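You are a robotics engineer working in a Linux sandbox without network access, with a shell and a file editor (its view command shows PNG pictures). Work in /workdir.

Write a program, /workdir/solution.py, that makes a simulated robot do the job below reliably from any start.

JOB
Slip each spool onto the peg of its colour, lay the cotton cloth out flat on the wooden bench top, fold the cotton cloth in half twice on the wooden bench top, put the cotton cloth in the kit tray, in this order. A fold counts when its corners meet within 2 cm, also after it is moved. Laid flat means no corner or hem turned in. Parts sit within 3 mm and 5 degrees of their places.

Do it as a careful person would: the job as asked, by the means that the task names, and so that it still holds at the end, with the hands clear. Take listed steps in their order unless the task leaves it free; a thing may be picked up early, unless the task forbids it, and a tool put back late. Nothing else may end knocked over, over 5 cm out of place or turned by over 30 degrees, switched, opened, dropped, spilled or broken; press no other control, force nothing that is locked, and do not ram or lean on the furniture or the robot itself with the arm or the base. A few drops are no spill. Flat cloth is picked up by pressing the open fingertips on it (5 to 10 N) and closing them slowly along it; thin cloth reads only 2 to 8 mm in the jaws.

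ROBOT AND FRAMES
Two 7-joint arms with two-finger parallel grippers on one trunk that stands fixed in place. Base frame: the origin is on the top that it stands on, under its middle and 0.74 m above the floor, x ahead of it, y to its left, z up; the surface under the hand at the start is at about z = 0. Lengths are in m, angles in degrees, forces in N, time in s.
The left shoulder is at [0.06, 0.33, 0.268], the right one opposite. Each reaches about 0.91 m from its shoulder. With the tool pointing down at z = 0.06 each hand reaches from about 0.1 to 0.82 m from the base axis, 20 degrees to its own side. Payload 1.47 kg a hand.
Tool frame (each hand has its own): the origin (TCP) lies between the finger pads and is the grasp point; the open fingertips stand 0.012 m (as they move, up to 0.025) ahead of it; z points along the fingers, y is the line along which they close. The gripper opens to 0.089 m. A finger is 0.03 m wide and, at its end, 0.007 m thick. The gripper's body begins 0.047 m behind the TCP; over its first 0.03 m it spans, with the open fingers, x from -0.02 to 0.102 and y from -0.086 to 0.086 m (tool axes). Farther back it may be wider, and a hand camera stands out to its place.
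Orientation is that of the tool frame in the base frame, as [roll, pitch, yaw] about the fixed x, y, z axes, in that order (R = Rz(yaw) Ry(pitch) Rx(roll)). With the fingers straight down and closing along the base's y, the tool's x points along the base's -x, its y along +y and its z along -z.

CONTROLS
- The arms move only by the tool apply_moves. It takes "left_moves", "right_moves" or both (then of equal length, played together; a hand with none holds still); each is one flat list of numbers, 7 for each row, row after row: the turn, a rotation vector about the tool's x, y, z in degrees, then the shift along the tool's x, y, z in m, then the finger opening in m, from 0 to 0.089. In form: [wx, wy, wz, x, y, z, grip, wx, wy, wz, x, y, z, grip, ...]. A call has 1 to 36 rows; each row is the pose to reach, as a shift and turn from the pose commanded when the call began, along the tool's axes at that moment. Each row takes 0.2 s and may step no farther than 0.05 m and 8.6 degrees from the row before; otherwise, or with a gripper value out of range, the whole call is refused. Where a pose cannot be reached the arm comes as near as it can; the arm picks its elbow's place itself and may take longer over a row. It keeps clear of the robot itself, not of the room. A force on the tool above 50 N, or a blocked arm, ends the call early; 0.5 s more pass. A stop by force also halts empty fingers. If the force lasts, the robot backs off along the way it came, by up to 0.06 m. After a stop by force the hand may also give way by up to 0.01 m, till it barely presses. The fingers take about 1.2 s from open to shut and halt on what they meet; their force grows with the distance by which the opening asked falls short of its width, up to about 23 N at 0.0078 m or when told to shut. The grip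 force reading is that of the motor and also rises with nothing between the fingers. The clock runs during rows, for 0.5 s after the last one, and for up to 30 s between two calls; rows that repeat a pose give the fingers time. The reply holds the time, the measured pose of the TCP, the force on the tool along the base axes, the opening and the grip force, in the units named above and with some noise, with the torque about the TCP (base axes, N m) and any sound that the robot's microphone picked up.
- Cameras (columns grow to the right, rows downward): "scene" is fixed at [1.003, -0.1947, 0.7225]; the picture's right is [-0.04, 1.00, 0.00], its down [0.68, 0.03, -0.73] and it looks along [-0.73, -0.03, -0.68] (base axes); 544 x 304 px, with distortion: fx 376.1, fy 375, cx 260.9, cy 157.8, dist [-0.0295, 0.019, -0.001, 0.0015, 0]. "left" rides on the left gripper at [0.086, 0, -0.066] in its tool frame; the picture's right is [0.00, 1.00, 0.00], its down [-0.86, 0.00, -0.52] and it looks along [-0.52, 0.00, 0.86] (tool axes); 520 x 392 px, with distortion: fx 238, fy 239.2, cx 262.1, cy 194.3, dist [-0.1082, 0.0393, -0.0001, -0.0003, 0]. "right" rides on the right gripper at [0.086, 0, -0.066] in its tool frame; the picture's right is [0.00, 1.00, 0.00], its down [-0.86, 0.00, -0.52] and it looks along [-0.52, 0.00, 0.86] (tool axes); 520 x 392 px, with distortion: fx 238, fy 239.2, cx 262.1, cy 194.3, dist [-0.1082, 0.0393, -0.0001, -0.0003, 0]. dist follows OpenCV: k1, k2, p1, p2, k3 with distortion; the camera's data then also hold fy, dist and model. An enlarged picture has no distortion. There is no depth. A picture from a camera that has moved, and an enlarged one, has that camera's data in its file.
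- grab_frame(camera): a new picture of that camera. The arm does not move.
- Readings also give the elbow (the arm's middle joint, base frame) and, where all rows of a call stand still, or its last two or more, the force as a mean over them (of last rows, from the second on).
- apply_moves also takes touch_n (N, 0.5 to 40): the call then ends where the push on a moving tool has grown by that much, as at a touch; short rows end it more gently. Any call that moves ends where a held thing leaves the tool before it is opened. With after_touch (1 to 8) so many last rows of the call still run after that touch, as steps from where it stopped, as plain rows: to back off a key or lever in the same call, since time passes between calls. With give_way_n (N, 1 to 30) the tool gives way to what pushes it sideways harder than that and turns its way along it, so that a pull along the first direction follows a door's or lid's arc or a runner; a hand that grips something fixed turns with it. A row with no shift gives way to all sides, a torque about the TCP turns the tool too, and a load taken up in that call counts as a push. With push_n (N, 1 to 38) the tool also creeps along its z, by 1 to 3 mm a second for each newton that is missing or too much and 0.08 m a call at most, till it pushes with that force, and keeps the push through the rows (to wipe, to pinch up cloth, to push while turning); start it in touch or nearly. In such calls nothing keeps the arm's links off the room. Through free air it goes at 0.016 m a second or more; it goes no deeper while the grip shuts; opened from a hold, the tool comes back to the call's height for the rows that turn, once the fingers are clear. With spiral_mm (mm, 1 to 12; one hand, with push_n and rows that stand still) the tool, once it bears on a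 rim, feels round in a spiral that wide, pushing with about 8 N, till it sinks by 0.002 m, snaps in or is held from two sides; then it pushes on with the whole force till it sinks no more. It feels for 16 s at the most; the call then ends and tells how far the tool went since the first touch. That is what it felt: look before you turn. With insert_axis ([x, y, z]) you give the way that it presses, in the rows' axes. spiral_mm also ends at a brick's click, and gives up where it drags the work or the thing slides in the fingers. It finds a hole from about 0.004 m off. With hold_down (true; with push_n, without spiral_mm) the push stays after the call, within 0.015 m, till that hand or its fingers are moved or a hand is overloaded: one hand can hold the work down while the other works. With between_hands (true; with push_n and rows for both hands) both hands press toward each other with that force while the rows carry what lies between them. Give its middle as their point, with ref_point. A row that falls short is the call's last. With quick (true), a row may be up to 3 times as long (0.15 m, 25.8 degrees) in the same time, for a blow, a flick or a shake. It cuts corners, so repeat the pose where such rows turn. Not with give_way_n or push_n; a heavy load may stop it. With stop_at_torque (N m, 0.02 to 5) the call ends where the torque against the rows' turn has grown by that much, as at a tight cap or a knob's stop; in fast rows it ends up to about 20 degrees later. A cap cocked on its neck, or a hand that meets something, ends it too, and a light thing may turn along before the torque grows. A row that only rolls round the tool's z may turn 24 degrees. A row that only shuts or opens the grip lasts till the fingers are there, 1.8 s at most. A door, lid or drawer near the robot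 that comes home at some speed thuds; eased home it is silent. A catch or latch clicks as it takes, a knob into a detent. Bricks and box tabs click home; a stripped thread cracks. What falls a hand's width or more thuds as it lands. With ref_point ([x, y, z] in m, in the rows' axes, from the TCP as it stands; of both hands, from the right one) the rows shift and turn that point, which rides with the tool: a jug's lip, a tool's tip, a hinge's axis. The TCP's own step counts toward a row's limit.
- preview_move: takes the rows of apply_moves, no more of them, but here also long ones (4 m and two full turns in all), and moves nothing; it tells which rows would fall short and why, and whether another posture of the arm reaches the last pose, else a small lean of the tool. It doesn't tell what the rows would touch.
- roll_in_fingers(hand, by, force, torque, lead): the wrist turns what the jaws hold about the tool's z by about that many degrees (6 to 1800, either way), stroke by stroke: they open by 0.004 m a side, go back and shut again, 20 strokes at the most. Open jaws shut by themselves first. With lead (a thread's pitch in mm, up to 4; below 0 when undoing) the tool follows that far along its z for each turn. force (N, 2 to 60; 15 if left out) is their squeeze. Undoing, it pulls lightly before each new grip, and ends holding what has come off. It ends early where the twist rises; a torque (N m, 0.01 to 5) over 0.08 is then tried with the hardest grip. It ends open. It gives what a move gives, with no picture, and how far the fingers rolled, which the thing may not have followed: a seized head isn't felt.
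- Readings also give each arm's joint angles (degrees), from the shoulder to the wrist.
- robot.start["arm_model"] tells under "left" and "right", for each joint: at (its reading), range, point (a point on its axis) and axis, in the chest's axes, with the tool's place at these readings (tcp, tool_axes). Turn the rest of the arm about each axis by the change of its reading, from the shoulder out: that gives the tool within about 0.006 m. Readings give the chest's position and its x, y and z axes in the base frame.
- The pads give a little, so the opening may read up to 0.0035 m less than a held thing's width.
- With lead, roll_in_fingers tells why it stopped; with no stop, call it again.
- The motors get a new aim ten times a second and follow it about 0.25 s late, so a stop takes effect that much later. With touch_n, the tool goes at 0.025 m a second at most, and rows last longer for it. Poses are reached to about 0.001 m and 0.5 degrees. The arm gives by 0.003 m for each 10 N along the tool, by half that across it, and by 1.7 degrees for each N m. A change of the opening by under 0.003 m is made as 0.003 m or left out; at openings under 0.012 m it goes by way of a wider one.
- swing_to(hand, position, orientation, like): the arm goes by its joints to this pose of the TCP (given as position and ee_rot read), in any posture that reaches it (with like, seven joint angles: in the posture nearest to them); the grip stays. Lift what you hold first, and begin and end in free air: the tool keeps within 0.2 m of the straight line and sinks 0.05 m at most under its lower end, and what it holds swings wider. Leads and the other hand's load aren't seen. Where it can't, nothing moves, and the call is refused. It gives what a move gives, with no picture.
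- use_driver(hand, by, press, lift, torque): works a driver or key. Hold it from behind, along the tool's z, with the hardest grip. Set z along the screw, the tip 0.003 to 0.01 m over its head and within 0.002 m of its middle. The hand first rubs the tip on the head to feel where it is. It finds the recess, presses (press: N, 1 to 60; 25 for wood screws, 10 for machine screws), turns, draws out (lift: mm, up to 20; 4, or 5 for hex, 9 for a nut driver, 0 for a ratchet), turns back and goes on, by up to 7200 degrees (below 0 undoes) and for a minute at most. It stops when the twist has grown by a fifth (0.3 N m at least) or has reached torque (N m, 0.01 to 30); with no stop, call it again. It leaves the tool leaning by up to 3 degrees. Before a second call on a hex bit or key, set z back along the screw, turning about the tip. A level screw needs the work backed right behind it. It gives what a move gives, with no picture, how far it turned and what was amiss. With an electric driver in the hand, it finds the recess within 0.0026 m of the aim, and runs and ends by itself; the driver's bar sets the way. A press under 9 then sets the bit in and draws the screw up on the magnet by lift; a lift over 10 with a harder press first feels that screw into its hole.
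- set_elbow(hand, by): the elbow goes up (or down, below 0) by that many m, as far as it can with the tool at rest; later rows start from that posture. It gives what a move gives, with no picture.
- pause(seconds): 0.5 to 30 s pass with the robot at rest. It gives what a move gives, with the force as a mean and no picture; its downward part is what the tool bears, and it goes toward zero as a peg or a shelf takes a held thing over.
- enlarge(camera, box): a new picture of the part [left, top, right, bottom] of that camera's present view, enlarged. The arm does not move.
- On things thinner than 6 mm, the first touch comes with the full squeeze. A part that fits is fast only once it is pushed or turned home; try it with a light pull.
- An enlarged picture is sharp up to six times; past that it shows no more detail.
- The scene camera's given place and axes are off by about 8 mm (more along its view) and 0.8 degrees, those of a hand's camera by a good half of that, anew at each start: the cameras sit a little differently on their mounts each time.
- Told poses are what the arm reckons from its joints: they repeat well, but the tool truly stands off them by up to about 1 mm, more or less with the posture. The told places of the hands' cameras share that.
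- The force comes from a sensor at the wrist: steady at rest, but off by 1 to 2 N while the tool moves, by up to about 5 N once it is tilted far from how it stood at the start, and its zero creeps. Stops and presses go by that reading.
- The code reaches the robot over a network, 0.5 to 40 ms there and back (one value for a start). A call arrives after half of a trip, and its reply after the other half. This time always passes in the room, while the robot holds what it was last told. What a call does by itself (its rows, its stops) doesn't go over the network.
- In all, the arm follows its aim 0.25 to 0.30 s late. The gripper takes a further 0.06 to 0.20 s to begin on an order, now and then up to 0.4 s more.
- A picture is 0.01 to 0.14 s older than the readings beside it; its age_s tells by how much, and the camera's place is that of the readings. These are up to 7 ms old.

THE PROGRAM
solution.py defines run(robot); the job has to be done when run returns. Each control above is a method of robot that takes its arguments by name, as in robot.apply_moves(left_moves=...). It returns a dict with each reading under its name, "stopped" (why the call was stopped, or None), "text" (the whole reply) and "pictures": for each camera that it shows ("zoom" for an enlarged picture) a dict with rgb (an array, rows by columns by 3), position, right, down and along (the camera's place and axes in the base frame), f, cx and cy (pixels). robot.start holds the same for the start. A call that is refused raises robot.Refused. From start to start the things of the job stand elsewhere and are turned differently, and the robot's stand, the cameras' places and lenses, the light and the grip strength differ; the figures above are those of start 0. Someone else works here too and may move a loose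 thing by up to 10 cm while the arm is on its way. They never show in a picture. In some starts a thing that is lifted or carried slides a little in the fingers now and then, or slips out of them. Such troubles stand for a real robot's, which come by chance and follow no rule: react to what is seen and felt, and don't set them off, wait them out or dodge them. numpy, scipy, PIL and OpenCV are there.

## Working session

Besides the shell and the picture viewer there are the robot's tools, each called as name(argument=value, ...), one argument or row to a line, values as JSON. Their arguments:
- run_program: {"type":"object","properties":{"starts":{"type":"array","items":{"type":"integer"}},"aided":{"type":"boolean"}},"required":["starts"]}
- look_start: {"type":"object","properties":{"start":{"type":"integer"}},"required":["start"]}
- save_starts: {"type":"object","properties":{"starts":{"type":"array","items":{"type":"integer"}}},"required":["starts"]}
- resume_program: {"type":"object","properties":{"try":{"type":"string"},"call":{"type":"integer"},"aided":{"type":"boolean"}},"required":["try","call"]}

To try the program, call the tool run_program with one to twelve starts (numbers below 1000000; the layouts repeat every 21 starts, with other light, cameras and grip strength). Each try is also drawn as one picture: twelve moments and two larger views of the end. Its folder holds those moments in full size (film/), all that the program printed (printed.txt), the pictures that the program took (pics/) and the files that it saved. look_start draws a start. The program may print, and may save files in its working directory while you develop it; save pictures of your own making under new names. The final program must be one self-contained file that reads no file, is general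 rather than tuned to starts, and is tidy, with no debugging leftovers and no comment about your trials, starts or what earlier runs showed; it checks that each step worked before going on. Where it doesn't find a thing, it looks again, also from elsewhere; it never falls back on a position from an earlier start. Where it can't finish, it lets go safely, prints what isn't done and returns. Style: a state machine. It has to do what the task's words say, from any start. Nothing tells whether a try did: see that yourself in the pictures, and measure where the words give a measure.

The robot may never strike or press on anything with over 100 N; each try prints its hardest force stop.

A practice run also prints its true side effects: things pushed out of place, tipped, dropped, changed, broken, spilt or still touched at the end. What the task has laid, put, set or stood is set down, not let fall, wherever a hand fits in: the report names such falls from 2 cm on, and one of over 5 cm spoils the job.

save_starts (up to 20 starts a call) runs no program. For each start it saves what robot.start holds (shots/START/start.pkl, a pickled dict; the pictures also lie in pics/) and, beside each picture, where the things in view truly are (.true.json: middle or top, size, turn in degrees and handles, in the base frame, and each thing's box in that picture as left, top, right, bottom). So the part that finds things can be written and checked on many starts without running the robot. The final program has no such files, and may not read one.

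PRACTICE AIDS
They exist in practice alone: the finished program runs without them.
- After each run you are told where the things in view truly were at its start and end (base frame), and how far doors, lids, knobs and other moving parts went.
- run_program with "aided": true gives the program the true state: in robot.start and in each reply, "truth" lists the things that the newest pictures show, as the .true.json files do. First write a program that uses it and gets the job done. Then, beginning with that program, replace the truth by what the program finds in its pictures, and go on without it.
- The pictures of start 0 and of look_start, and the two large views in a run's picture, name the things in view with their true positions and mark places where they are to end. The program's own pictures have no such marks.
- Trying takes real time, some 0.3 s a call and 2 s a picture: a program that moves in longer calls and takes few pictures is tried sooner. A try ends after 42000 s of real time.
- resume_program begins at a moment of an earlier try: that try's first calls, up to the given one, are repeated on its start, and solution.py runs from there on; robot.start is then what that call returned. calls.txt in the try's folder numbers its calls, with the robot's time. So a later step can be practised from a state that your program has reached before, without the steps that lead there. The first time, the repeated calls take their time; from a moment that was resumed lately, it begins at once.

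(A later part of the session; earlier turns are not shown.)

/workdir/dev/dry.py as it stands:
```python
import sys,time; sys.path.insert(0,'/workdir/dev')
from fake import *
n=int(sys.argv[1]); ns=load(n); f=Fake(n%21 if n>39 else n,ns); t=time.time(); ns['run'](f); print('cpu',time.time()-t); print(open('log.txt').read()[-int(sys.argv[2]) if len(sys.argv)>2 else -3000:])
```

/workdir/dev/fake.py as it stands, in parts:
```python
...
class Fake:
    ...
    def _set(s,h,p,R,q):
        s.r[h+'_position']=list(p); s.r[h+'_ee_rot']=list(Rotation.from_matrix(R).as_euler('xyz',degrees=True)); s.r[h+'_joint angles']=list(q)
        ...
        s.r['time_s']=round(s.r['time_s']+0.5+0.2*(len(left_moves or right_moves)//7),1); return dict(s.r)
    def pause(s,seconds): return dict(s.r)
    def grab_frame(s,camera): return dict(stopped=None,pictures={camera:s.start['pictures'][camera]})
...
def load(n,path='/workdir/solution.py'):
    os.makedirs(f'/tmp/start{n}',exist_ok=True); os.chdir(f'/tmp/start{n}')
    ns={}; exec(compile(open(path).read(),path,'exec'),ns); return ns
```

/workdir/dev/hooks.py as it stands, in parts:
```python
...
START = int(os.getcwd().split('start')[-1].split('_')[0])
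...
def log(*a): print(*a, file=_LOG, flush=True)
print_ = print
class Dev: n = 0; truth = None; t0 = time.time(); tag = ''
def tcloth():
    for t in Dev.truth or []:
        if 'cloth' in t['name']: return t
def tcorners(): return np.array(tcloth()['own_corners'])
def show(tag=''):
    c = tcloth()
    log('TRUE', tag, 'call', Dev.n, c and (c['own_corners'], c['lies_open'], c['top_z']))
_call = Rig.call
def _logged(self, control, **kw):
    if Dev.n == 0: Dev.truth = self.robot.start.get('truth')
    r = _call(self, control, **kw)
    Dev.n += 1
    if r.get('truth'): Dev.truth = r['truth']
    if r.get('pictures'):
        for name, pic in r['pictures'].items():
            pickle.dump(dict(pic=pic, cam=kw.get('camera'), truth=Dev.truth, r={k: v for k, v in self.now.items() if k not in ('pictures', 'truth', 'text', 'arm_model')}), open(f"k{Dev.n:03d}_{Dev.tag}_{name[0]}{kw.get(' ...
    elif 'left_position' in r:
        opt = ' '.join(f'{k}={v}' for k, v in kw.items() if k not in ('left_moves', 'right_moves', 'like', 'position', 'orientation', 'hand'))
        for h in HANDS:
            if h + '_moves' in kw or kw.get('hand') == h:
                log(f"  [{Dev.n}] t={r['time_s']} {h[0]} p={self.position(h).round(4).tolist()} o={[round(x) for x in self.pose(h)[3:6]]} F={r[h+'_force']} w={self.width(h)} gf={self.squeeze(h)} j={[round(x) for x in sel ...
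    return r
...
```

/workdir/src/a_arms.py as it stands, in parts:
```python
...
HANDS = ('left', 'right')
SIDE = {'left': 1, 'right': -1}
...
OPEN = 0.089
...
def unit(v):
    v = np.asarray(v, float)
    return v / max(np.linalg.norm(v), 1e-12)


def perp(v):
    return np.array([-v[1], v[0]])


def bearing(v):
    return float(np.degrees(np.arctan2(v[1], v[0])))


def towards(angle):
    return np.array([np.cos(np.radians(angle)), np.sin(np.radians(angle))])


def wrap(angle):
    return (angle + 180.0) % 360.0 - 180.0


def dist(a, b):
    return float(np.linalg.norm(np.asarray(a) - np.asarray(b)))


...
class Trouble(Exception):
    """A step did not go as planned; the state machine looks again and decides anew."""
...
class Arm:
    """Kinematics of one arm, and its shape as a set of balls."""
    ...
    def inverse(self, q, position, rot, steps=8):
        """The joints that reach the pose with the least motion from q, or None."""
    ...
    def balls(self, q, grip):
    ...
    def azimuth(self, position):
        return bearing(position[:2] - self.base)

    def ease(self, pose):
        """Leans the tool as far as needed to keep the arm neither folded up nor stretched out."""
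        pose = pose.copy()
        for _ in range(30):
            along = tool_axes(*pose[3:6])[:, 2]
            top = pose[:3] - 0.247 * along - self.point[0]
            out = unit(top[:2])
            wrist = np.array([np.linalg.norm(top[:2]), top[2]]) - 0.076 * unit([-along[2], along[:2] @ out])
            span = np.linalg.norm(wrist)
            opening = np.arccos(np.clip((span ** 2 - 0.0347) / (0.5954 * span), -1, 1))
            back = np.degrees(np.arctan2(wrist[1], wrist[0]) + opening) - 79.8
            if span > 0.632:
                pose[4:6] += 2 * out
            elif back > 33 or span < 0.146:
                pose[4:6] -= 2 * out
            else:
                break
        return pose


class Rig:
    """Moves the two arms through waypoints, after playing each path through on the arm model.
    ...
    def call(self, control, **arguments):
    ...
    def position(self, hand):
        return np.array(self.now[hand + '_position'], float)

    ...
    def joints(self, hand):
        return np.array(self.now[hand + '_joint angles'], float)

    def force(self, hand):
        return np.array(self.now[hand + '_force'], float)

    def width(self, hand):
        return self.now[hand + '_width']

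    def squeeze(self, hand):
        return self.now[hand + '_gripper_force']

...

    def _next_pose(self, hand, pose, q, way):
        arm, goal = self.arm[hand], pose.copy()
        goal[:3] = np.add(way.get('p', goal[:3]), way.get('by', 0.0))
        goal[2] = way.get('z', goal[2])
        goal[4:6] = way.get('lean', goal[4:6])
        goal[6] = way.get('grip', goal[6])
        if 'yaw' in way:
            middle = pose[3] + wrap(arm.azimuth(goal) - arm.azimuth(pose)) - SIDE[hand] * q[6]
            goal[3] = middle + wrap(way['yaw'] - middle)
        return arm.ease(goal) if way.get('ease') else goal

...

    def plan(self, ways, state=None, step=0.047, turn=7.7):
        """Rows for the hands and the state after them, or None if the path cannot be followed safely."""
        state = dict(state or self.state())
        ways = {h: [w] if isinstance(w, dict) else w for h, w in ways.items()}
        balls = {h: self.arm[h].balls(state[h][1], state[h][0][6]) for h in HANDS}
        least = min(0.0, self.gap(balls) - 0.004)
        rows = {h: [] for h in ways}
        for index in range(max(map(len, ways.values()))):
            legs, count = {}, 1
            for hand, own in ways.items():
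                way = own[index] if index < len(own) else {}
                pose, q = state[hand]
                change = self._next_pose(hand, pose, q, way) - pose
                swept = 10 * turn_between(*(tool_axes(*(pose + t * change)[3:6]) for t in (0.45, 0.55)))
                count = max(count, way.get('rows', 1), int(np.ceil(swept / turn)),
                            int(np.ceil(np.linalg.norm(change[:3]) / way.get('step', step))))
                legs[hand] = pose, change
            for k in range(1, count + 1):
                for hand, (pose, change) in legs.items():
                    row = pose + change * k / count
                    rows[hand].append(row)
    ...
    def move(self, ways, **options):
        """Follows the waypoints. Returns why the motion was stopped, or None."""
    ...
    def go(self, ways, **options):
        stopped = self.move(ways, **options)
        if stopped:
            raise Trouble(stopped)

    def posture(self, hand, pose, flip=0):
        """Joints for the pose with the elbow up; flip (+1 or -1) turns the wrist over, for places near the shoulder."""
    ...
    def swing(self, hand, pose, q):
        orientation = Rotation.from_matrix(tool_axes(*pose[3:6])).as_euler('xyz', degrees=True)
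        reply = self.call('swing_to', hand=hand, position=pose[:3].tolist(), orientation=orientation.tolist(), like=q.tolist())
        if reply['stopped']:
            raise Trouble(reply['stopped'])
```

View /workdir/dev/v.png

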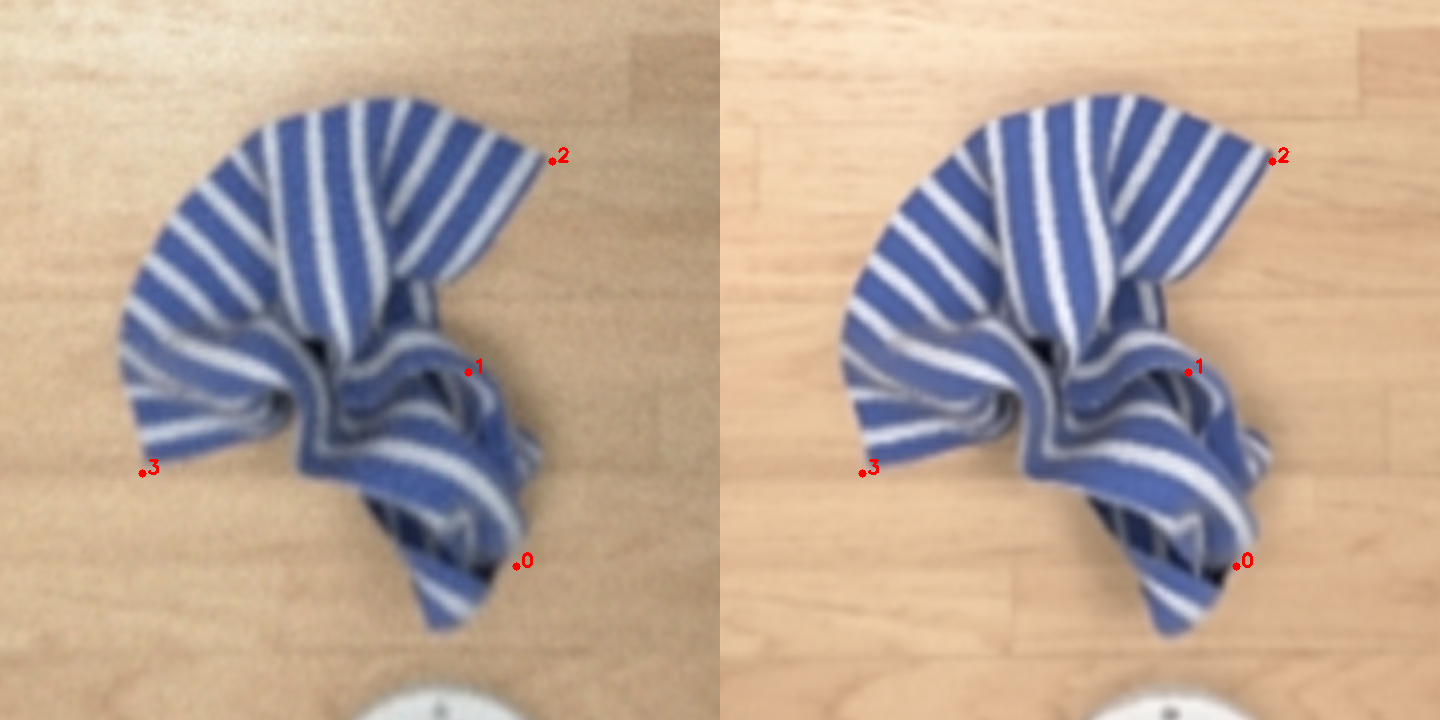

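```bash
cd /workdir; python3 - <<'E'
import pickle
s=pickle.load(open('shots/20/start.pkl','rb')); print(s['arm_model']['left']['range'])
E
python3 - <<'E'
import re
s=open('/workdir/dev/hooks.py').read()
s=s.replace("""        for h in HANDS:
            if h + '_moves'""","""        if control=='apply_moves' and r['time_s']-Dev.t>3+0.2*len(kw.get('left_moves') or kw.get('right_moves'))/7 and Dev.texts<2 and 'touch_n' not in kw: Dev.texts+=1; log('TEXT',r.get('text','')[:1500])
        Dev.t=r['time_s']
        for h in HANDS:
            if h + '_moves'""").replace("class Dev: n = 0;","class Dev: t = 0; texts = 0; n = 0;")
s+='''def expect(g, corners):
    if type(g.robot).__name__ == 'Fake':
        tcloth()['own_corners'] = corners; tcloth()['lies_open'] = 0.9
def frame(g,cam,tag): Dev.tag=tag; return g.call('grab_frame',camera=cam)['pictures'][cam]
def zoom(g,cam,box,tag): Dev.tag=tag; return g.call('enlarge',camera=cam,box=box)['pictures']['zoom']
'''
s=s.replace("c['lies_open'], c['top_z']))","c['lies_open'], c['top_z'], {k: v for k, v in c.items() if k not in ('name', 'centre', 'corners', 'top_z', 'own_corners', 'lies_open')}))")
open('/workdir/dev/hooks.py','w').write(s)
E
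cat > dev/e6.py <<'E'
def pick_yaw(g,h,q,closing,q2=None,turn=0):
    def cost(y):
        a=wrap(y-g.arm[h].azimuth(q)-180)
        return abs(a) if q2 is None else max(abs(a),abs(a+turn-wrap(g.arm[h].azimuth(q2)-g.arm[h].azimuth(q))))
    return min((closing+90,closing-90),key=cost)
def pinch(g, spots, op, force=7, slow=False, pics=True):
    g.go({h:[dict(p=[*q,0.10],yaw=y,grip=op,lean=(0,0),ease=True),dict(z=0.045,lean=(0,0)),dict(z=0.031)] for h,(q,y) in spots.items()})
    if slow:
        st=g.move({h:[dict(rows=4),dict(grip=0.012,rows=int((op-0.012)/0.005)),dict(grip=0.0)] for h in spots},push_n=force)
        if st: g.move({h:[dict(grip=0.0)] for h in spots},push_n=force)
    else: g.move({h:[dict(rows=4),dict(grip=0.0)] for h in spots},push_n=force)
    w0=[g.width(h) for h in spots]; f0=[g.squeeze(h) for h in spots]
    g.move({h:dict(by=[0,0,0.025],grip=0.0,rows=2) for h in spots})
    log('PINCH',list(spots),op,force,slow,'w0',w0,f0,'w',[g.width(h) for h in spots],[g.squeeze(h) for h in spots]); show('pinched')
    if pics:
        for h in spots: frame(g,h,'pinch')
    return [h for h in spots if g.width(h)<0.0005]
def drop(g,hs,op):
    g.move({h:[dict(z=0.03),dict(grip=op),dict(z=0.1,ease=True)] for h in hs})
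def release(g,out,op,mode):
    if mode=='free':
        g.move({h:[dict(grip=op)] for h in out})
    else:
        g.move({h:[dict(rows=3)] for h in out},push_n=2)
        g.move({h:[dict(grip=op+0.006,by=[*(out[h]*op/2),0],rows=4)] for h in out},push_n=2)
    show('opened')
    g.move({h:[dict(z=0.10,ease=True)] for h in out})
def stretch(g):
    g.move({'left':dict(by=[0,0.10,0])},touch_n=1.2)
    w=g.position('left')[1]-g.position('right')[1]; log('span',w,g.force('left'),g.force('right')); show('taut')
    return w-0.004
def lay(g, yc, x0, x1, yaws, span, top=0.345):
    s=np.sign(x1-x0); xm=0.40
    g.go({h:[dict(z=0.10,ease=True),dict(p=[xm,yc+SIDE[h]*span/2,top-0.04],yaw=yaws[h],lean=(0,0),ease=True),dict(p=[x0,yc+SIDE[h]*span/2,top+0.02],lean=(0,0),ease=True)] for h in HANDS})
    w=stretch(g); frame(g,'scene','hang')
    P=lambda h,x,z:[x,yc+SIDE[h]*w/2,z]
    g.go({h:[dict(p=P(h,x0,top-0.01),lean=(0,0),ease=True),dict(p=P(h,x0+s*0.06,top-0.04),lean=(0,0),step=0.03,ease=True),dict(p=P(h,x1-s*0.01,0.06),lean=(0,0),step=0.035,ease=True),dict(p=P(h,x1,0.029),lean=(0,0),step=0.02,ease=True)] for h in HANDS})
    show('down')
def view(g,tag,yc):
    g.go({'left':dict(p=[0.40,yc+0.36,0.28],lean=(0,0),yaw=180,ease=True),'right':dict(p=[0.385,yc,0.40],yaw=180,lean=(16,0),ease=True,grip=OPEN)})
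    zoom(g,'right',[110,10,410,236],tag); show(tag)
    g.go({'right':dict(p=[0.43,yc-0.17,0.25],lean=(0,0),ease=True),'left':dict(p=[0.43,yc+0.2,0.25],ease=True)})
VAR=[('perp',.04,'free',False),('perp',.04,'spread',False),('perp',.03,'free',False),('perp',.03,'spread',True),('perp',.05,'free',True),('perp',.05,'spread',False),('perp',.04,'free',True),('perp',.04,'spread',True),
     ('par',.04,'free',False),('par',.04,'spread',True),('par',.05,'spread',False),('par',.03,'free',True)]
def spot(kind,op,c,hem,side,extra=0):
    if kind=='perp': return c[:2]+hem*(0.013+extra)+side*(op/2+0.009+extra),bearing(side)
    return c[:2]+side*(0.013+extra)+hem*(op/2+0.009+extra),bearing(hem)
def run(robot):
    g = Rig(robot)
    for h in HANDS:
        P=np.array([0.40,0.3*SIDE[h],0.30,180,0,0,OPEN]); g.swing(h,P,g.posture(h,P))
    V=(START//21)%12; kind,op,rel,slow=VAR[V]; log('VAR',kind,op,rel,slow); yc=-0.07
    try:
        yaws={}
        for h,k,hem,side in (('right',2,62,148),('left',3,12,-78)):
            if h=='left': g.go({h:dict(p=[0.35,0.0,0.22],lean=(0,0),yaw=120)})
            turn=wrap(180-side)
            for att in range(3):
                q,cl=spot(kind,op+0.01*att,tcorners()[k],towards(hem),towards(side),0.005*att)
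                y=pick_yaw(g,h,q,cl,np.array([0.4,yc+SIDE[h]*0.15]),turn); yaws[h]=y+turn
                if not pinch(g,{h:(q,y)},op+0.01*att,slow=slow): break
                drop(g,[h],op)
            else: raise Trouble('no grip')
            if h=='right': g.go({h:dict(by=[0.01,-0.005,0.0])})
        outs=lambda s:{h:(np.array([s,0.]) if kind=='perp' else np.array([0.,SIDE[h]])) for h in HANDS}
        sp=0.255 if kind=='perp' else 0.225
        lay(g,yc,0.225,0.565,yaws,sp); release(g,outs(1),op,rel)
        expect(g,[[0.29,0.1,0],[0.29,-0.235,0],[0.59,-0.235,0],[0.59,0.1,0]])
        view(g,'laid1',yc)
        for rep in range(2):
            if tcloth()['lies_open']>0.95: break
            s=-1 if rep==0 else 1
            for att in range(2):
                c=tcorners(); order=np.argsort(-s*c[:,0]); lead=order[:2][np.argsort(-c[order[:2],1])]; rest=order[2:][np.argsort(-c[order[2:],1])]
                e=unit((c[lead[0]]-c[lead[1]])[:2]); n=perp(e); n*=-s*np.sign(n[0]); spots={}; yaws={}
                for h,k in zip(HANDS,lead):
                    q,cl=spot(kind,op+0.01*att,c[k],-e*SIDE[h],n,0.005*att); y=pick_yaw(g,h,q,cl); spots[h]=(q,y); yaws[h]=y+wrap(90-bearing(e))
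                if not pinch(g,spots,op+0.01*att,slow=slow): break
                drop(g,HANDS,op)
            else: raise Trouble('no grip')
            if s<0: lay(g,yc,0.62,0.285,yaws,sp)
            else: lay(g,yc,0.225,0.565,yaws,sp)
            release(g,outs(s),op,rel); view(g,'laid%d'%(rep+2),yc)
        # fold 1 from the midline
        for att in range(2):
            c=tcorners()[:,:2]; order=np.argsort(-c[:,1]); mids={'left':c[order[:2]].mean(0),'right':c[order[2:]].mean(0)}
            e=unit(mids['left']-mids['right']); spots={}; yaws={}
            for h in HANDS:
                q=mids[h]-e*SIDE[h]*0.014; y=pick_yaw(g,h,q,bearing(e)+90); spots[h]=(q,y); yaws[h]=y+wrap(90-bearing(e))
            if not pinch(g,spots,op+0.01*att,slow=slow): break
            drop(g,HANDS,op)
        else: raise Trouble('no grip')
        w=dist(spots['left'][0],spots['right'][0])-0.004; xm=(mids['left'][0]+mids['right'][0])/2
        P=lambda h,x,z:[x,yc+SIDE[h]*w/2,z]
        g.go({h:[dict(p=P(h,xm,0.21),yaw=yaws[h],step=0.03,ease=True),dict(p=P(h,0.33,0.21),ease=True),dict(rows=3)] for h in HANDS}); show('hanging'); frame(g,'scene','hang')
        ln=(0,-25,-40)[V%3]
        g.go({h:[dict(p=P(h,0.34,0.175),step=0.03,lean=(0,0),ease=True),dict(p=P(h,0.39,0.15),step=0.03,lean=(0,0),ease=True),dict(p=P(h,0.52,0.045),lean=(ln,0),step=0.03),dict(p=P(h,0.54,0.03),step=0.02)] for h in HANDS}); show('down')
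        g.move({h:[dict(grip=0.02),dict(by=[0.02,0,0.03],rows=2),dict(z=0.12,lean=(0,0))] for h in HANDS})
        expect(g,[[0.39,0.1,0],[0.39,-0.235,0],[0.39,-0.235,0],[0.39,0.1,0]])
        view(g,'fold1',yc)
        # fold 2 from the midline, one hand
        c=tcorners()[:,:2]; order=np.argsort(-c[:,1]); mids={'left':c[order[:2]].mean(0),'right':c[order[2:]].mean(0)}
        e=unit(mids['left']-mids['right']); n=-perp(e); m=c.mean(0)
        g.go({'left':dict(p=[0.43,0.3,0.25])})
        d,op2=[(0.075,0.05),(0.075,0.07),(0.02,0.05),(0.125,0.05)][V%4]; log('FOLD2',d,op2)
        q=m+n*d; h='right'
        if pinch(g,{h:(q,pick_yaw(g,h,q,bearing(e)))},op2,force=8,slow=slow): raise Trouble('no grip')
        g.go({h:[dict(z=0.23,step=0.03,ease=True),dict(p=[q[0],q[1]+0.10,0.23],ease=True),dict(rows=3)]}); show('hanging'); frame(g,'scene','hang')
        g.go({h:[dict(by=[0,-0.01,-0.04],step=0.03),dict(by=[0,-0.05,-0.025],step=0.03),dict(by=[0,-0.14,-0.115],lean=(0,25),step=0.03),dict(by=[0,-0.02,0],z=0.032,step=0.02)]}); show('down')
        g.move({h:[dict(grip=0.025),dict(by=[0,-0.02,0.03],rows=2),dict(z=0.12,lean=(0,0))]})
        view(g,'fold2',yc)
    except Trouble as e:
        import traceback; log('TROUBLE',e,traceback.format_exc().split('\n')[1:6:2])
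    log('real',time.time()-Dev.t0)
E
cat src/a_arms.py dev/hooks.py dev/e6.py > solution.py; for v in 0 1 2 8 11; do python3 dev/dry.py $((20+21*v)) 100000 | grep -E 'TROUBLE|VAR|real|cpu'; done;  python3 dev/dry.py 20 100000 | cut -c1-150 | grep -v TRUE | head -40
```

```text
[[-175.0, 175.0], [-116.0, 118.0], [-175.0, 175.0], [-3.0, 181.0], [-175.0, 175.0], [-95.0, 178.0], [-175.0, 175.0]]
cpu 0.09885501861572266
VAR perp 0.04 free False
TROUBLE no safe path ['  File "/workdir/solution.py", line 397, in run', '    ~~~^^^^^^^^^^^^^^^^^^^^^^^^^^', '    g.go({h:[dict(z=0.10,ease=True),dict(p=[xm,yc+SIDE[h]*span/2,top-0.04],yaw=yaws[h],lean=(0,0),ease=True),dict(p=[x0,yc+SIDE[h]*span/2,top+0.02],lean=(0,0),ease=True)] for h in HANDS})']
real 0.10236454010009766
cpu 0.09816193580627441
VAR perp 0.04 spread False
TROUBLE no safe path ['  File "/workdir/solution.py", line 397, in run', '    ~~~^^^^^^^^^^^^^^^^^^^^^^^^^^', '    g.go({h:[dict(z=0.10,ease=True),dict(p=[xm,yc+SIDE[h]*span/2,top-0.04],yaw=yaws[h],lean=(0,0),ease=True),dict(p=[x0,yc+SIDE[h]*span/2,top+0.02],lean=(0,0),ease=True)] for h in HANDS})']
real 0.10096549987792969
cpu 0.14545083045959473
VAR perp 0.03 free False
TROUBLE no safe path ['  File "/workdir/solution.py", line 397, in run', '    ~~~^^^^^^^^^^^^^^^^^^^^^^^^^^', "    w=stretch(g); frame(g,'scene','hang')"]
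real 0.14831876754760742
cpu 0.13061928749084473
VAR par 0.04 free False
TROUBLE no safe path ['  File "/workdir/solution.py", line 397, in run', '    ~~~^^^^^^^^^^^^^^^^^^^^^^^^^^', "    w=stretch(g); frame(g,'scene','hang')"]
real 0.13357234001159668
cpu 0.13076996803283691
VAR par 0.03 free True
TROUBLE no safe path ['  File "/workdir/solution.py", line 397, in run', '    ~~~^^^^^^^^^^^^^^^^^^^^^^^^^^', "    w=stretch(g); frame(g,'scene','hang')"]
real 0.13361477851867676
cpu 0.09927916526794434
  [1] t=3.5 l p=[0.4, 0.3, 0.3] o=[180, 0, 0] F=[0.0, 0.0, 0.0] w=0.0887 gf=0.1 j=[5, -27, 0, 131, 0, 76, 5]  
  [2] t=7.0 r p=[0.4, -0.3, 0.3] o=[180, 0, 0] F=[0.0, 0.0, 0.0] w=0.0887 gf=0.0 j=[5, -27, 0, 131, 0, 76, 5]  
VAR perp 0.04 free False
  [3] t=9.7 r p=[0.3705, -0.3592, 0.031] o=[-122, 0, 0] F=[0.0, 0.0, 0.0] w=0.04 gf=0 j=[14, -4, -20, 161, -4, 23, -61]  
  [4] t=11.2 r p=[0.3705, -0.3592, 0.031] o=[-122, 0, 0] F=[0.0, 0.0, 0.0] w=0.002 gf=22 j=[14, -4, -20, 161, -4, 23, -61] push_n=7 
  [5] t=12.1 r p=[0.3705, -0.3592, 0.056] o=[-122, 0, 0] F=[0.0, 0.0, 0.0] w=0.002 gf=22 j=[13, -10, -20, 161, -7, 29, -58]  
PINCH ['right'] 0.04 7 False w0 [0.002] [22] w [0.002] [22]
  [7] t=12.8 r p=[0.3805, -0.3641, 0.056] o=[-122, 0, 0] F=[0.0, 0.0, 0.0] w=0.002 gf=22 j=[13, -8, -21, 159, -6, 29, -60]  
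  [8] t=14.9 l p=[0.35, 0.0, 0.22] o=[120, 0, 0] F=[0.0, 0.0, 0.0] w=0.0887 gf=0 j=[28, -5, 20, 124, 2, 61, -13]  
  [9] t=18.0 l p=[0.2517, -0.2067, 0.031] o=[-168, 0, 0] F=[0.0, 0.0, 0.0] w=0.04 gf=0 j=[53, 36, 19, 104, -17, 43, 93]  
  [10] t=19.5 l p=[0.2517, -0.2067, 0.031] o=[-168, 0, 0] F=[0.0, 0.0, 0.0] w=0.002 gf=22 j=[53, 36, 19, 104, -17, 43, 93] push_n=7 
  [11] t=20.4 l p=[0.2517, -0.2067, 0.056] o=[-168, 0, 0] F=[0.0, 0.0, 0.0] w=0.002 gf=22 j=[52, 33, 20, 103, -15, 46, 92]  
PINCH ['left'] 0.04 7 False w0 [0.002] [22] w [0.002] [22]
TROUBLE no safe path ['  File "/workdir/solution.py", line 397, in run', '    ~~~^^^^^^^^^^^^^^^^^^^^^^^^^^', '    g.go({h:[dict(z=0.10,ease=True),dic
real 0.10222601890563965
```

```bash
cd /workdir; cat >> dev/hooks.py <<'E'
_inv, _gap, _move = Arm.inverse, Rig.gap, Rig.move
def _inv2(self, q, position, rot, steps=8):
    r = _inv(self, q, position, rot, steps)
    if r is None: Dev.why = ('IK', self.hand, np.round(position, 3).tolist(), np.round(rot[:, 2], 2).tolist(), np.round(q).tolist())
    return r
def _gap2(self, balls):
    v = _gap(self, balls)
    if v < 0:
        R = Arm.RADII; D = np.linalg.norm(balls['left'][:, None] - balls['right'], axis=2) - R[:, None] - R
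        Dev.why = ('gap', round(v, 3), 'arms', round(D.min(), 3), [int(i) for i in np.unravel_index(D.argmin(), D.shape)], 'wall', [round((b[:, 0] - R).min() - Rig.REAR_LIMIT, 3) for b in balls.values()], [b[-1].round(2).tolist() for b in balls.values()])
    return v
def _move2(self, ways, **o):
    try: return _move(self, ways, **o)
    except Trouble as e:
        if 'safe' in str(e): log('WHY', Dev.why)
        raise
Arm.inverse, Rig.gap, Rig.move = _inv2, _gap2, _move2
E
cat src/a_arms.py dev/hooks.py dev/e6.py > solution.py; for v in 0 2 8 11; do python3 dev/dry.py $((20+21*v)) 100000 | grep -E -B2 'WHY' | cut -c1-250; done
```

```text
PINCH ['left'] 0.04 7 False w0 [0.002] [22] w [0.002] [22]
TRUE pinched call 11 ([[0.187, -0.368, 0.001], [0.284, -0.344, 0.02], [0.389, -0.386, 0.002], [0.233, -0.181, 0.001]], 0.28, 0.084, {'box': [91, 142, 183, 211]})
WHY ('gap', np.float64(-0.002), 'arms', np.float64(-0.002), [17, 17], 'wall', [np.float64(0.165), np.float64(0.066)], [[0.36, -0.02, 0.24], [0.39, -0.25, 0.24]])
  [13] t=24.7 l p=[0.225, 0.0575, 0.365] o=[90, 0, 0] F=[0.0, 0.0, 0.0] w=0.002 gf=22 j=[27, -34, 22, 122, 12, 89, -45]  
  [13] t=24.7 r p=[0.225, -0.1975, 0.365] o=[-90, -17, -14] F=[0.0, 0.0, 0.0] w=0.002 gf=22 j=[33, -32, 4, 122, 1, 112, -54]  
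WHY ('gap', np.float64(-0.012), 'arms', np.float64(0.102), [17, 17], 'wall', [np.float64(-0.012), np.float64(0.05)], [[0.22, 0.16, 0.36], [0.22, -0.2, 0.36]])
  [13] t=23.3 l p=[0.225, 0.0425, 0.365] o=[0, 0, 0] F=[0.0, 0.0, 0.0] w=0.002 gf=22 j=[19, -33, 29, 120, 15, 90, -136]  
  [13] t=23.3 r p=[0.225, -0.1825, 0.365] o=[-176, -15, -13] F=[0.0, 0.0, 0.0] w=0.002 gf=22 j=[16, -34, 17, 121, 6, 111, 26]  
WHY ('gap', np.float64(-0.007), 'arms', np.float64(0.144), [12, 12], 'wall', [np.float64(-0.007), np.float64(0.025)], [[0.23, 0.11, 0.36], [0.22, -0.18, 0.36]])
  [13] t=24.5 l p=[0.225, 0.0425, 0.365] o=[0, 0, 0] F=[0.0, 0.0, 0.0] w=0.002 gf=22 j=[19, -33, 29, 120, 15, 90, -136]  
  [13] t=24.5 r p=[0.225, -0.1825, 0.365] o=[-176, -15, -13] F=[0.0, 0.0, 0.0] w=0.002 gf=22 j=[16, -34, 17, 121, 6, 111, 26]  
WHY ('gap', np.float64(-0.006), 'arms', np.float64(0.144), [12, 12], 'wall', [np.float64(-0.006), np.float64(0.025)], [[0.23, 0.11, 0.36], [0.22, -0.18, 0.36]])
```

```bash
cd /workdir; python3 - <<'E'
s=open('/workdir/dev/e6.py').read()
s=s.replace("y=pick_yaw(g,h,q,cl,np.array([0.4,yc+SIDE[h]*0.15]),turn); yaws[h]=y+turn","y=pick_yaw(g,h,q,cl,np.array([0.4,yc+SIDE[h]*0.15]),turn)+180*(h=='right' and kind=='perp'); yaws[h]=y+turn")
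s=s.replace("dict(by=[0,0.10,0])","dict(by=[0,0.09,0],ease=True)")
s=s.replace("y=pick_yaw(g,h,q,cl); spots","y=pick_yaw(g,h,q,cl)+180*(h=='right' and kind=='perp' and abs(wrap(pick_yaw(g,h,q,cl)-270))<90); spots")
s=s.replace("y=pick_yaw(g,h,q,bearing(e)+90); spots","y=bearing(e); spots")
s=s.replace(",dict(p=[x0,yc+SIDE[h]*span/2,top+0.02],lean=(0,0),ease=True)] for h in HANDS})","] for h in HANDS})").replace("top-0.04],yaw=yaws[h]","top+0.01],yaw=yaws[h]")
s=s.replace("[dict(p=P(h,x0,top-0.01),lean=(0,0),ease=True),","[dict(p=P(h,x0,top+0.01),lean=(0,0),ease=True),dict(rows=3),dict(p=P(h,x0,top-0.01),lean=(0,0),ease=True),")
open('/workdir/dev/e6.py','w').write(s)
E
cat src/a_arms.py dev/hooks.py dev/e6.py > solution.py; for v in 0 1 2 3 4 8 9 10 11; do python3 dev/dry.py $((20+21*v)) 100000 | grep -E -B1 'WHY|real' | cut -c1-250; done
```

```text
  [32] t=53.5 r p=[0.285, -0.2405, 0.1] o=[90, -4, -1] F=[0.0, 0.0, 0.0] w=0.04 gf=0 j=[-10, -37, 36, 167, 27, 52, 91]  
WHY ('gap', np.float64(-0.011), 'arms', np.float64(0.169), [17, 16], 'wall', [np.float64(0.072), np.float64(-0.011)], [[0.32, 0.14, 0.12], [0.32, -0.21, 0.14]])
TROUBLE no safe path ['  File "/workdir/solution.py", line 430, in run', '                               ~~~~^^^^^^^^^^^^^^^^^^^^^^^', "    g.go({'left':dict(p=[0.40,yc+0.36,0.28],lean=(0,0),yaw=180,ease=True),'right':dict(p=[0.385,yc,0.40],yaw=180,l
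real 0.34047865867614746
TRUE opened call 33 ([[0.29, 0.1, 0], [0.29, -0.235, 0], [0.59, -0.235, 0], [0.59, 0.1, 0]], 0.9, 0.084, {'box': [91, 142, 183, 211]})
WHY ('gap', np.float64(-0.002), 'arms', np.float64(0.149), [17, 16], 'wall', [np.float64(0.089), np.float64(-0.002)], [[0.29, 0.1, 0.09], [0.29, -0.24, 0.09]])
TROUBLE no safe path ['  File "/workdir/solution.py", line 430, in run', '    ~~~~~~~^^^^^^^^^^^^^^^^^^', '    g.move({h:[dict(z=0.10,ease=True)] for h in out})']
real 0.3119523525238037
  [32] t=53.5 r p=[0.285, -0.2405, 0.1] o=[90, -4, -1] F=[0.0, 0.0, 0.0] w=0.03 gf=0 j=[-10, -37, 36, 167, 27, 52, 91]  
WHY ('gap', np.float64(-0.011), 'arms', np.float64(0.169), [17, 16], 'wall', [np.float64(0.073), np.float64(-0.011)], [[0.32, 0.14, 0.12], [0.32, -0.21, 0.14]])
TROUBLE no safe path ['  File "/workdir/solution.py", line 430, in run', '                               ~~~~^^^^^^^^^^^^^^^^^^^^^^^', "    g.go({'left':dict(p=[0.40,yc+0.36,0.28],lean=(0,0),yaw=180,ease=True),'right':dict(p=[0.385,yc,0.40],yaw=180,l
real 0.3320002555847168
  [34] t=58.7 r p=[0.27, -0.2405, 0.1] o=[90, -7, -3] F=[0.0, 0.0, 0.0] w=0.036 gf=0 j=[-11, -38, 37, 166, 26, 57, 93]  
WHY ('gap', np.float64(-0.01), 'arms', np.float64(0.163), [17, 16], 'wall', [np.float64(0.067), np.float64(-0.01)], [[0.31, 0.13, 0.12], [0.31, -0.21, 0.14]])
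TROUBLE no safe path ['  File "/workdir/solution.py", line 430, in run', '                               ~~~~^^^^^^^^^^^^^^^^^^^^^^^', "    g.go({'left':dict(p=[0.40,yc+0.36,0.28],lean=(0,0),yaw=180,ease=True),'right':dict(p=[0.385,yc,0.40],yaw=180,l
real 0.3969838619232178
  [32] t=57.7 r p=[0.285, -0.2405, 0.1] o=[90, -4, -1] F=[0.0, 0.0, 0.0] w=0.05 gf=0 j=[-10, -37, 36, 167, 27, 52, 91]  
WHY ('gap', np.float64(-0.011), 'arms', np.float64(0.169), [17, 16], 'wall', [np.float64(0.072), np.float64(-0.011)], [[0.33, 0.14, 0.12], [0.33, -0.2, 0.14]])
TROUBLE no safe path ['  File "/workdir/solution.py", line 430, in run', '                               ~~~~^^^^^^^^^^^^^^^^^^^^^^^', "    g.go({'left':dict(p=[0.40,yc+0.36,0.28],lean=(0,0),yaw=180,ease=True),'right':dict(p=[0.385,yc,0.40],yaw=180,l
real 0.4136350154876709
TRUE taut call 42 ([[0.29, 0.1, 0], [0.29, -0.235, 0], [0.59, -0.235, 0], [0.59, 0.1, 0]], 0.9, 0.084, {'box': [91, 142, 183, 211]})
WHY ('gap', np.float64(-0.029), 'arms', np.float64(0.154), [12, 12], 'wall', [np.float64(-0.029), np.float64(0.03)], [[0.22, 0.09, 0.35], [0.22, -0.23, 0.35]])
TROUBLE no safe path ['  File "/workdir/solution.py", line 429, in run', '          ~~~^^^^^^^^^^^^^^^^^^^^^^^^^^', '    g.go({h:[dict(p=P(h,x0,top+0.01),lean=(0,0),ease=True),dict(rows=3),dict(p=P(h,x0,top-0.01),lean=(0,0),ease=True),dict(p=P(h,x0+s
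real 0.49948811531066895
TRUE taut call 44 ([[0.29, 0.1, 0], [0.29, -0.235, 0], [0.59, -0.235, 0], [0.59, 0.1, 0]], 0.9, 0.084, {'box': [91, 142, 183, 211]})
WHY ('gap', np.float64(-0.031), 'arms', np.float64(0.154), [12, 12], 'wall', [np.float64(-0.031), np.float64(0.027)], [[0.22, 0.09, 0.35], [0.22, -0.23, 0.35]])
TROUBLE no safe path ['  File "/workdir/solution.py", line 429, in run', '          ~~~^^^^^^^^^^^^^^^^^^^^^^^^^^', '    g.go({h:[dict(p=P(h,x0,top+0.01),lean=(0,0),ease=True),dict(rows=3),dict(p=P(h,x0,top-0.01),lean=(0,0),ease=True),dict(p=P(h,x0+s
real 0.47072553634643555
TRUE taut call 44 ([[0.29, 0.1, 0], [0.29, -0.235, 0], [0.59, -0.235, 0], [0.59, 0.1, 0]], 0.9, 0.084, {'box': [91, 142, 183, 211]})
WHY ('gap', np.float64(-0.033), 'arms', np.float64(0.154), [12, 12], 'wall', [np.float64(-0.033), np.float64(0.027)], [[0.22, 0.09, 0.35], [0.22, -0.23, 0.35]])
TROUBLE no safe path ['  File "/workdir/solution.py", line 429, in run', '          ~~~^^^^^^^^^^^^^^^^^^^^^^^^^^', '    g.go({h:[dict(p=P(h,x0,top+0.01),lean=(0,0),ease=True),dict(rows=3),dict(p=P(h,x0,top-0.01),lean=(0,0),ease=True),dict(p=P(h,x0+s
real 0.3747568130493164
TRUE taut call 42 ([[0.29, 0.1, 0], [0.29, -0.235, 0], [0.59, -0.235, 0], [0.59, 0.1, 0]], 0.9, 0.084, {'box': [91, 142, 183, 211]})
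WHY ('gap', np.float64(-0.028), 'arms', np.float64(0.154), [12, 12], 'wall', [np.float64(-0.028), np.float64(0.03)], [[0.22, 0.09, 0.35], [0.22, -0.23, 0.35]])
TROUBLE no safe path ['  File "/workdir/solution.py", line 429, in run', '          ~~~^^^^^^^^^^^^^^^^^^^^^^^^^^', '    g.go({h:[dict(p=P(h,x0,top+0.01),lean=(0,0),ease=True),dict(rows=3),dict(p=P(h,x0,top-0.01),lean=(0,0),ease=True),dict(p=P(h,x0+s
real 0.3591296672821045
```

```bash
cd /workdir; python3 - <<'E'
s=open('/workdir/src/a_arms.py').read()
s=s.replace('''    def ease(self, pose):
        """Leans the tool as far as needed to keep the arm neither folded up nor stretched out."""''','''    def ease(self, pose, recline):
        """Leans the tool so that the arm is not stretched out, nor its upper part reclined by more than this."""''').replace("back > 33 or","back > recline or")
s=s.replace("def _next_pose(self, hand, pose, q, way):","def _next_pose(self, hand, pose, q, way, recline):").replace("arm.ease(goal) if","arm.ease(goal, recline) if")
s=s.replace('''    def plan(self, ways, state=None, step=0.047, turn=7.7):
        """Rows for the hands and the state after them, or None if the path cannot be followed safely."""
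        state = dict(state or self.state())
        ways = {h: [w] if isinstance(w, dict) else w for h, w in ways.items()}
''','''    def plan(self, ways, state=None):
        """Rows for the hands and the state after them, or None if the path cannot be followed safely."""
        ways = {h: [w] if isinstance(w, dict) else w for h, w in ways.items()}
        eased = any(way.get('ease') for own in ways.values() for way in own)
        for recline in (29, 21, 12) if eased else (29,):
            planned = self._play(ways, dict(state or self.state()), recline)
            if planned:
                return planned
        return None

    def _play(self, ways, state, recline, step=0.047, turn=7.7):
''').replace("self._next_pose(hand, pose, q, way) - pose","self._next_pose(hand, pose, q, way, recline) - pose")
s+='''
    def level(self, hand):
        """Brings an elbow that has drifted sideways back up."""
        if abs(self.joints(hand)[2]) > 15:
            self.call('set_elbow', hand=hand, by=0.15)
'''
open('/workdir/src/a_arms.py','w').write(s)
s=open('/workdir/dev/fake.py').read()
s=s.replace("    def pause(","""    def set_elbow(s,hand,by):
        p=np.array(s.r[hand+'_position']); R=Rotation.from_euler('xyz',s.r[hand+'_ee_rot'],degrees=True).as_matrix(); q=np.array(s.r[hand+'_joint angles'])
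        for _ in range(60):
            q2=q.copy(); q2[2]*=0.8; q2=s.arm[hand].inverse(q2,p,R,30); q=q if q2 is None else q2
        s._set(hand,p,R,q); s.r['time_s']+=2; return dict(s.r)
    def pause(""")
open('/workdir/dev/fake.py','w').write(s)
s=open('/workdir/dev/e6.py').read()
s=s.replace("g.move({h:[dict(z=0.10,ease=True)] for h in out})","g.move({h:[dict(z=0.10,ease=True),dict(p=[0.42,g.position(h)[1],0.2],lean=(0,0),ease=True)] for h in out})")
s=s.replace("'left':dict(p=[0.43,yc+0.2,0.25],ease=True)})","'left':dict(p=[0.43,yc+0.2,0.25],ease=True)})\n    for h in HANDS: g.level(h)")
open('/workdir/dev/e6.py','w').write(s)
E
cat src/a_arms.py dev/hooks.py dev/e6.py > solution.py; for v in 0 1 2 3 4 5 6 7 8 9 10 11; do python3 dev/dry.py $((20+21*v)) 100000 | grep -E -B1 'WHY|real' | cut -c1-250; done
```

```text
  [75] t=119.6 r p=[0.43, -0.24, 0.25] o=[-180, 0, 0] F=[0.0, 0.0, 0.0] w=0.089 gf=0 j=[7, -18, 6, 131, 2, 66, 12]  
real 1.2983713150024414
  [78] t=125.5 r p=[0.43, -0.24, 0.25] o=[180, 0, 0] F=[0.0, 0.0, 0.0] w=0.089 gf=0 j=[11, -18, 3, 131, 1, 66, 13]  
real 1.282515287399292
  [75] t=120.4 r p=[0.43, -0.24, 0.25] o=[-180, 0, 0] F=[0.0, 0.0, 0.0] w=0.089 gf=0 j=[10, -18, 4, 131, 1, 66, 13]  
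real 1.361720323562622
  [78] t=129.9 r p=[0.43, -0.24, 0.25] o=[-180, 0, 0] F=[0.0, 0.0, 0.0] w=0.089 gf=0 j=[11, -18, 3, 131, 1, 66, 13]  
real 1.4075357913970947
  [75] t=128.4 r p=[0.43, -0.24, 0.25] o=[180, 0, 0] F=[0.0, 0.0, 0.0] w=0.089 gf=0 j=[9, -18, 4, 131, 1, 66, 12]  
real 1.291288137435913
  [78] t=126.1 r p=[0.43, -0.24, 0.25] o=[-180, 0, 0] F=[0.0, 0.0, 0.0] w=0.089 gf=0 j=[11, -18, 3, 131, 1, 66, 13]  
real 1.349714994430542
  [75] t=126.0 r p=[0.43, -0.24, 0.25] o=[-180, 0, 0] F=[0.0, 0.0, 0.0] w=0.089 gf=0 j=[6, -18, 6, 131, 2, 66, 12]  
real 1.3428215980529785
  [78] t=132.3 r p=[0.43, -0.24, 0.25] o=[180, 0, 0] F=[0.0, 0.0, 0.0] w=0.089 gf=0 j=[12, -18, 1, 131, 0, 66, 13]  
real 1.4159433841705322
  [74] t=112.2 r p=[0.43, -0.24, 0.25] o=[180, 0, 0] F=[0.0, 0.0, 0.0] w=0.089 gf=0 j=[-2, -18, 14, 131, 5, 67, 9]  
real 0.7949976921081543
  [78] t=125.7 r p=[0.43, -0.24, 0.25] o=[-180, 0, 0] F=[0.0, 0.0, 0.0] w=0.089 gf=0 j=[13, -18, 0, 131, 0, 66, 14] by=0.15 
real 0.9693570137023926
  [78] t=118.9 r p=[0.43, -0.24, 0.25] o=[180, 0, 0] F=[0.0, 0.0, 0.0] w=0.089 gf=0 j=[13, -18, 0, 131, 0, 66, 14] by=0.15 
real 0.9619882106781006
  [74] t=117.0 r p=[0.43, -0.24, 0.25] o=[180, 0, 0] F=[0.0, 0.0, 0.0] w=0.089 gf=0 j=[0, -18, 12, 131, 4, 67, 10]  
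real 0.6868705749511719
```

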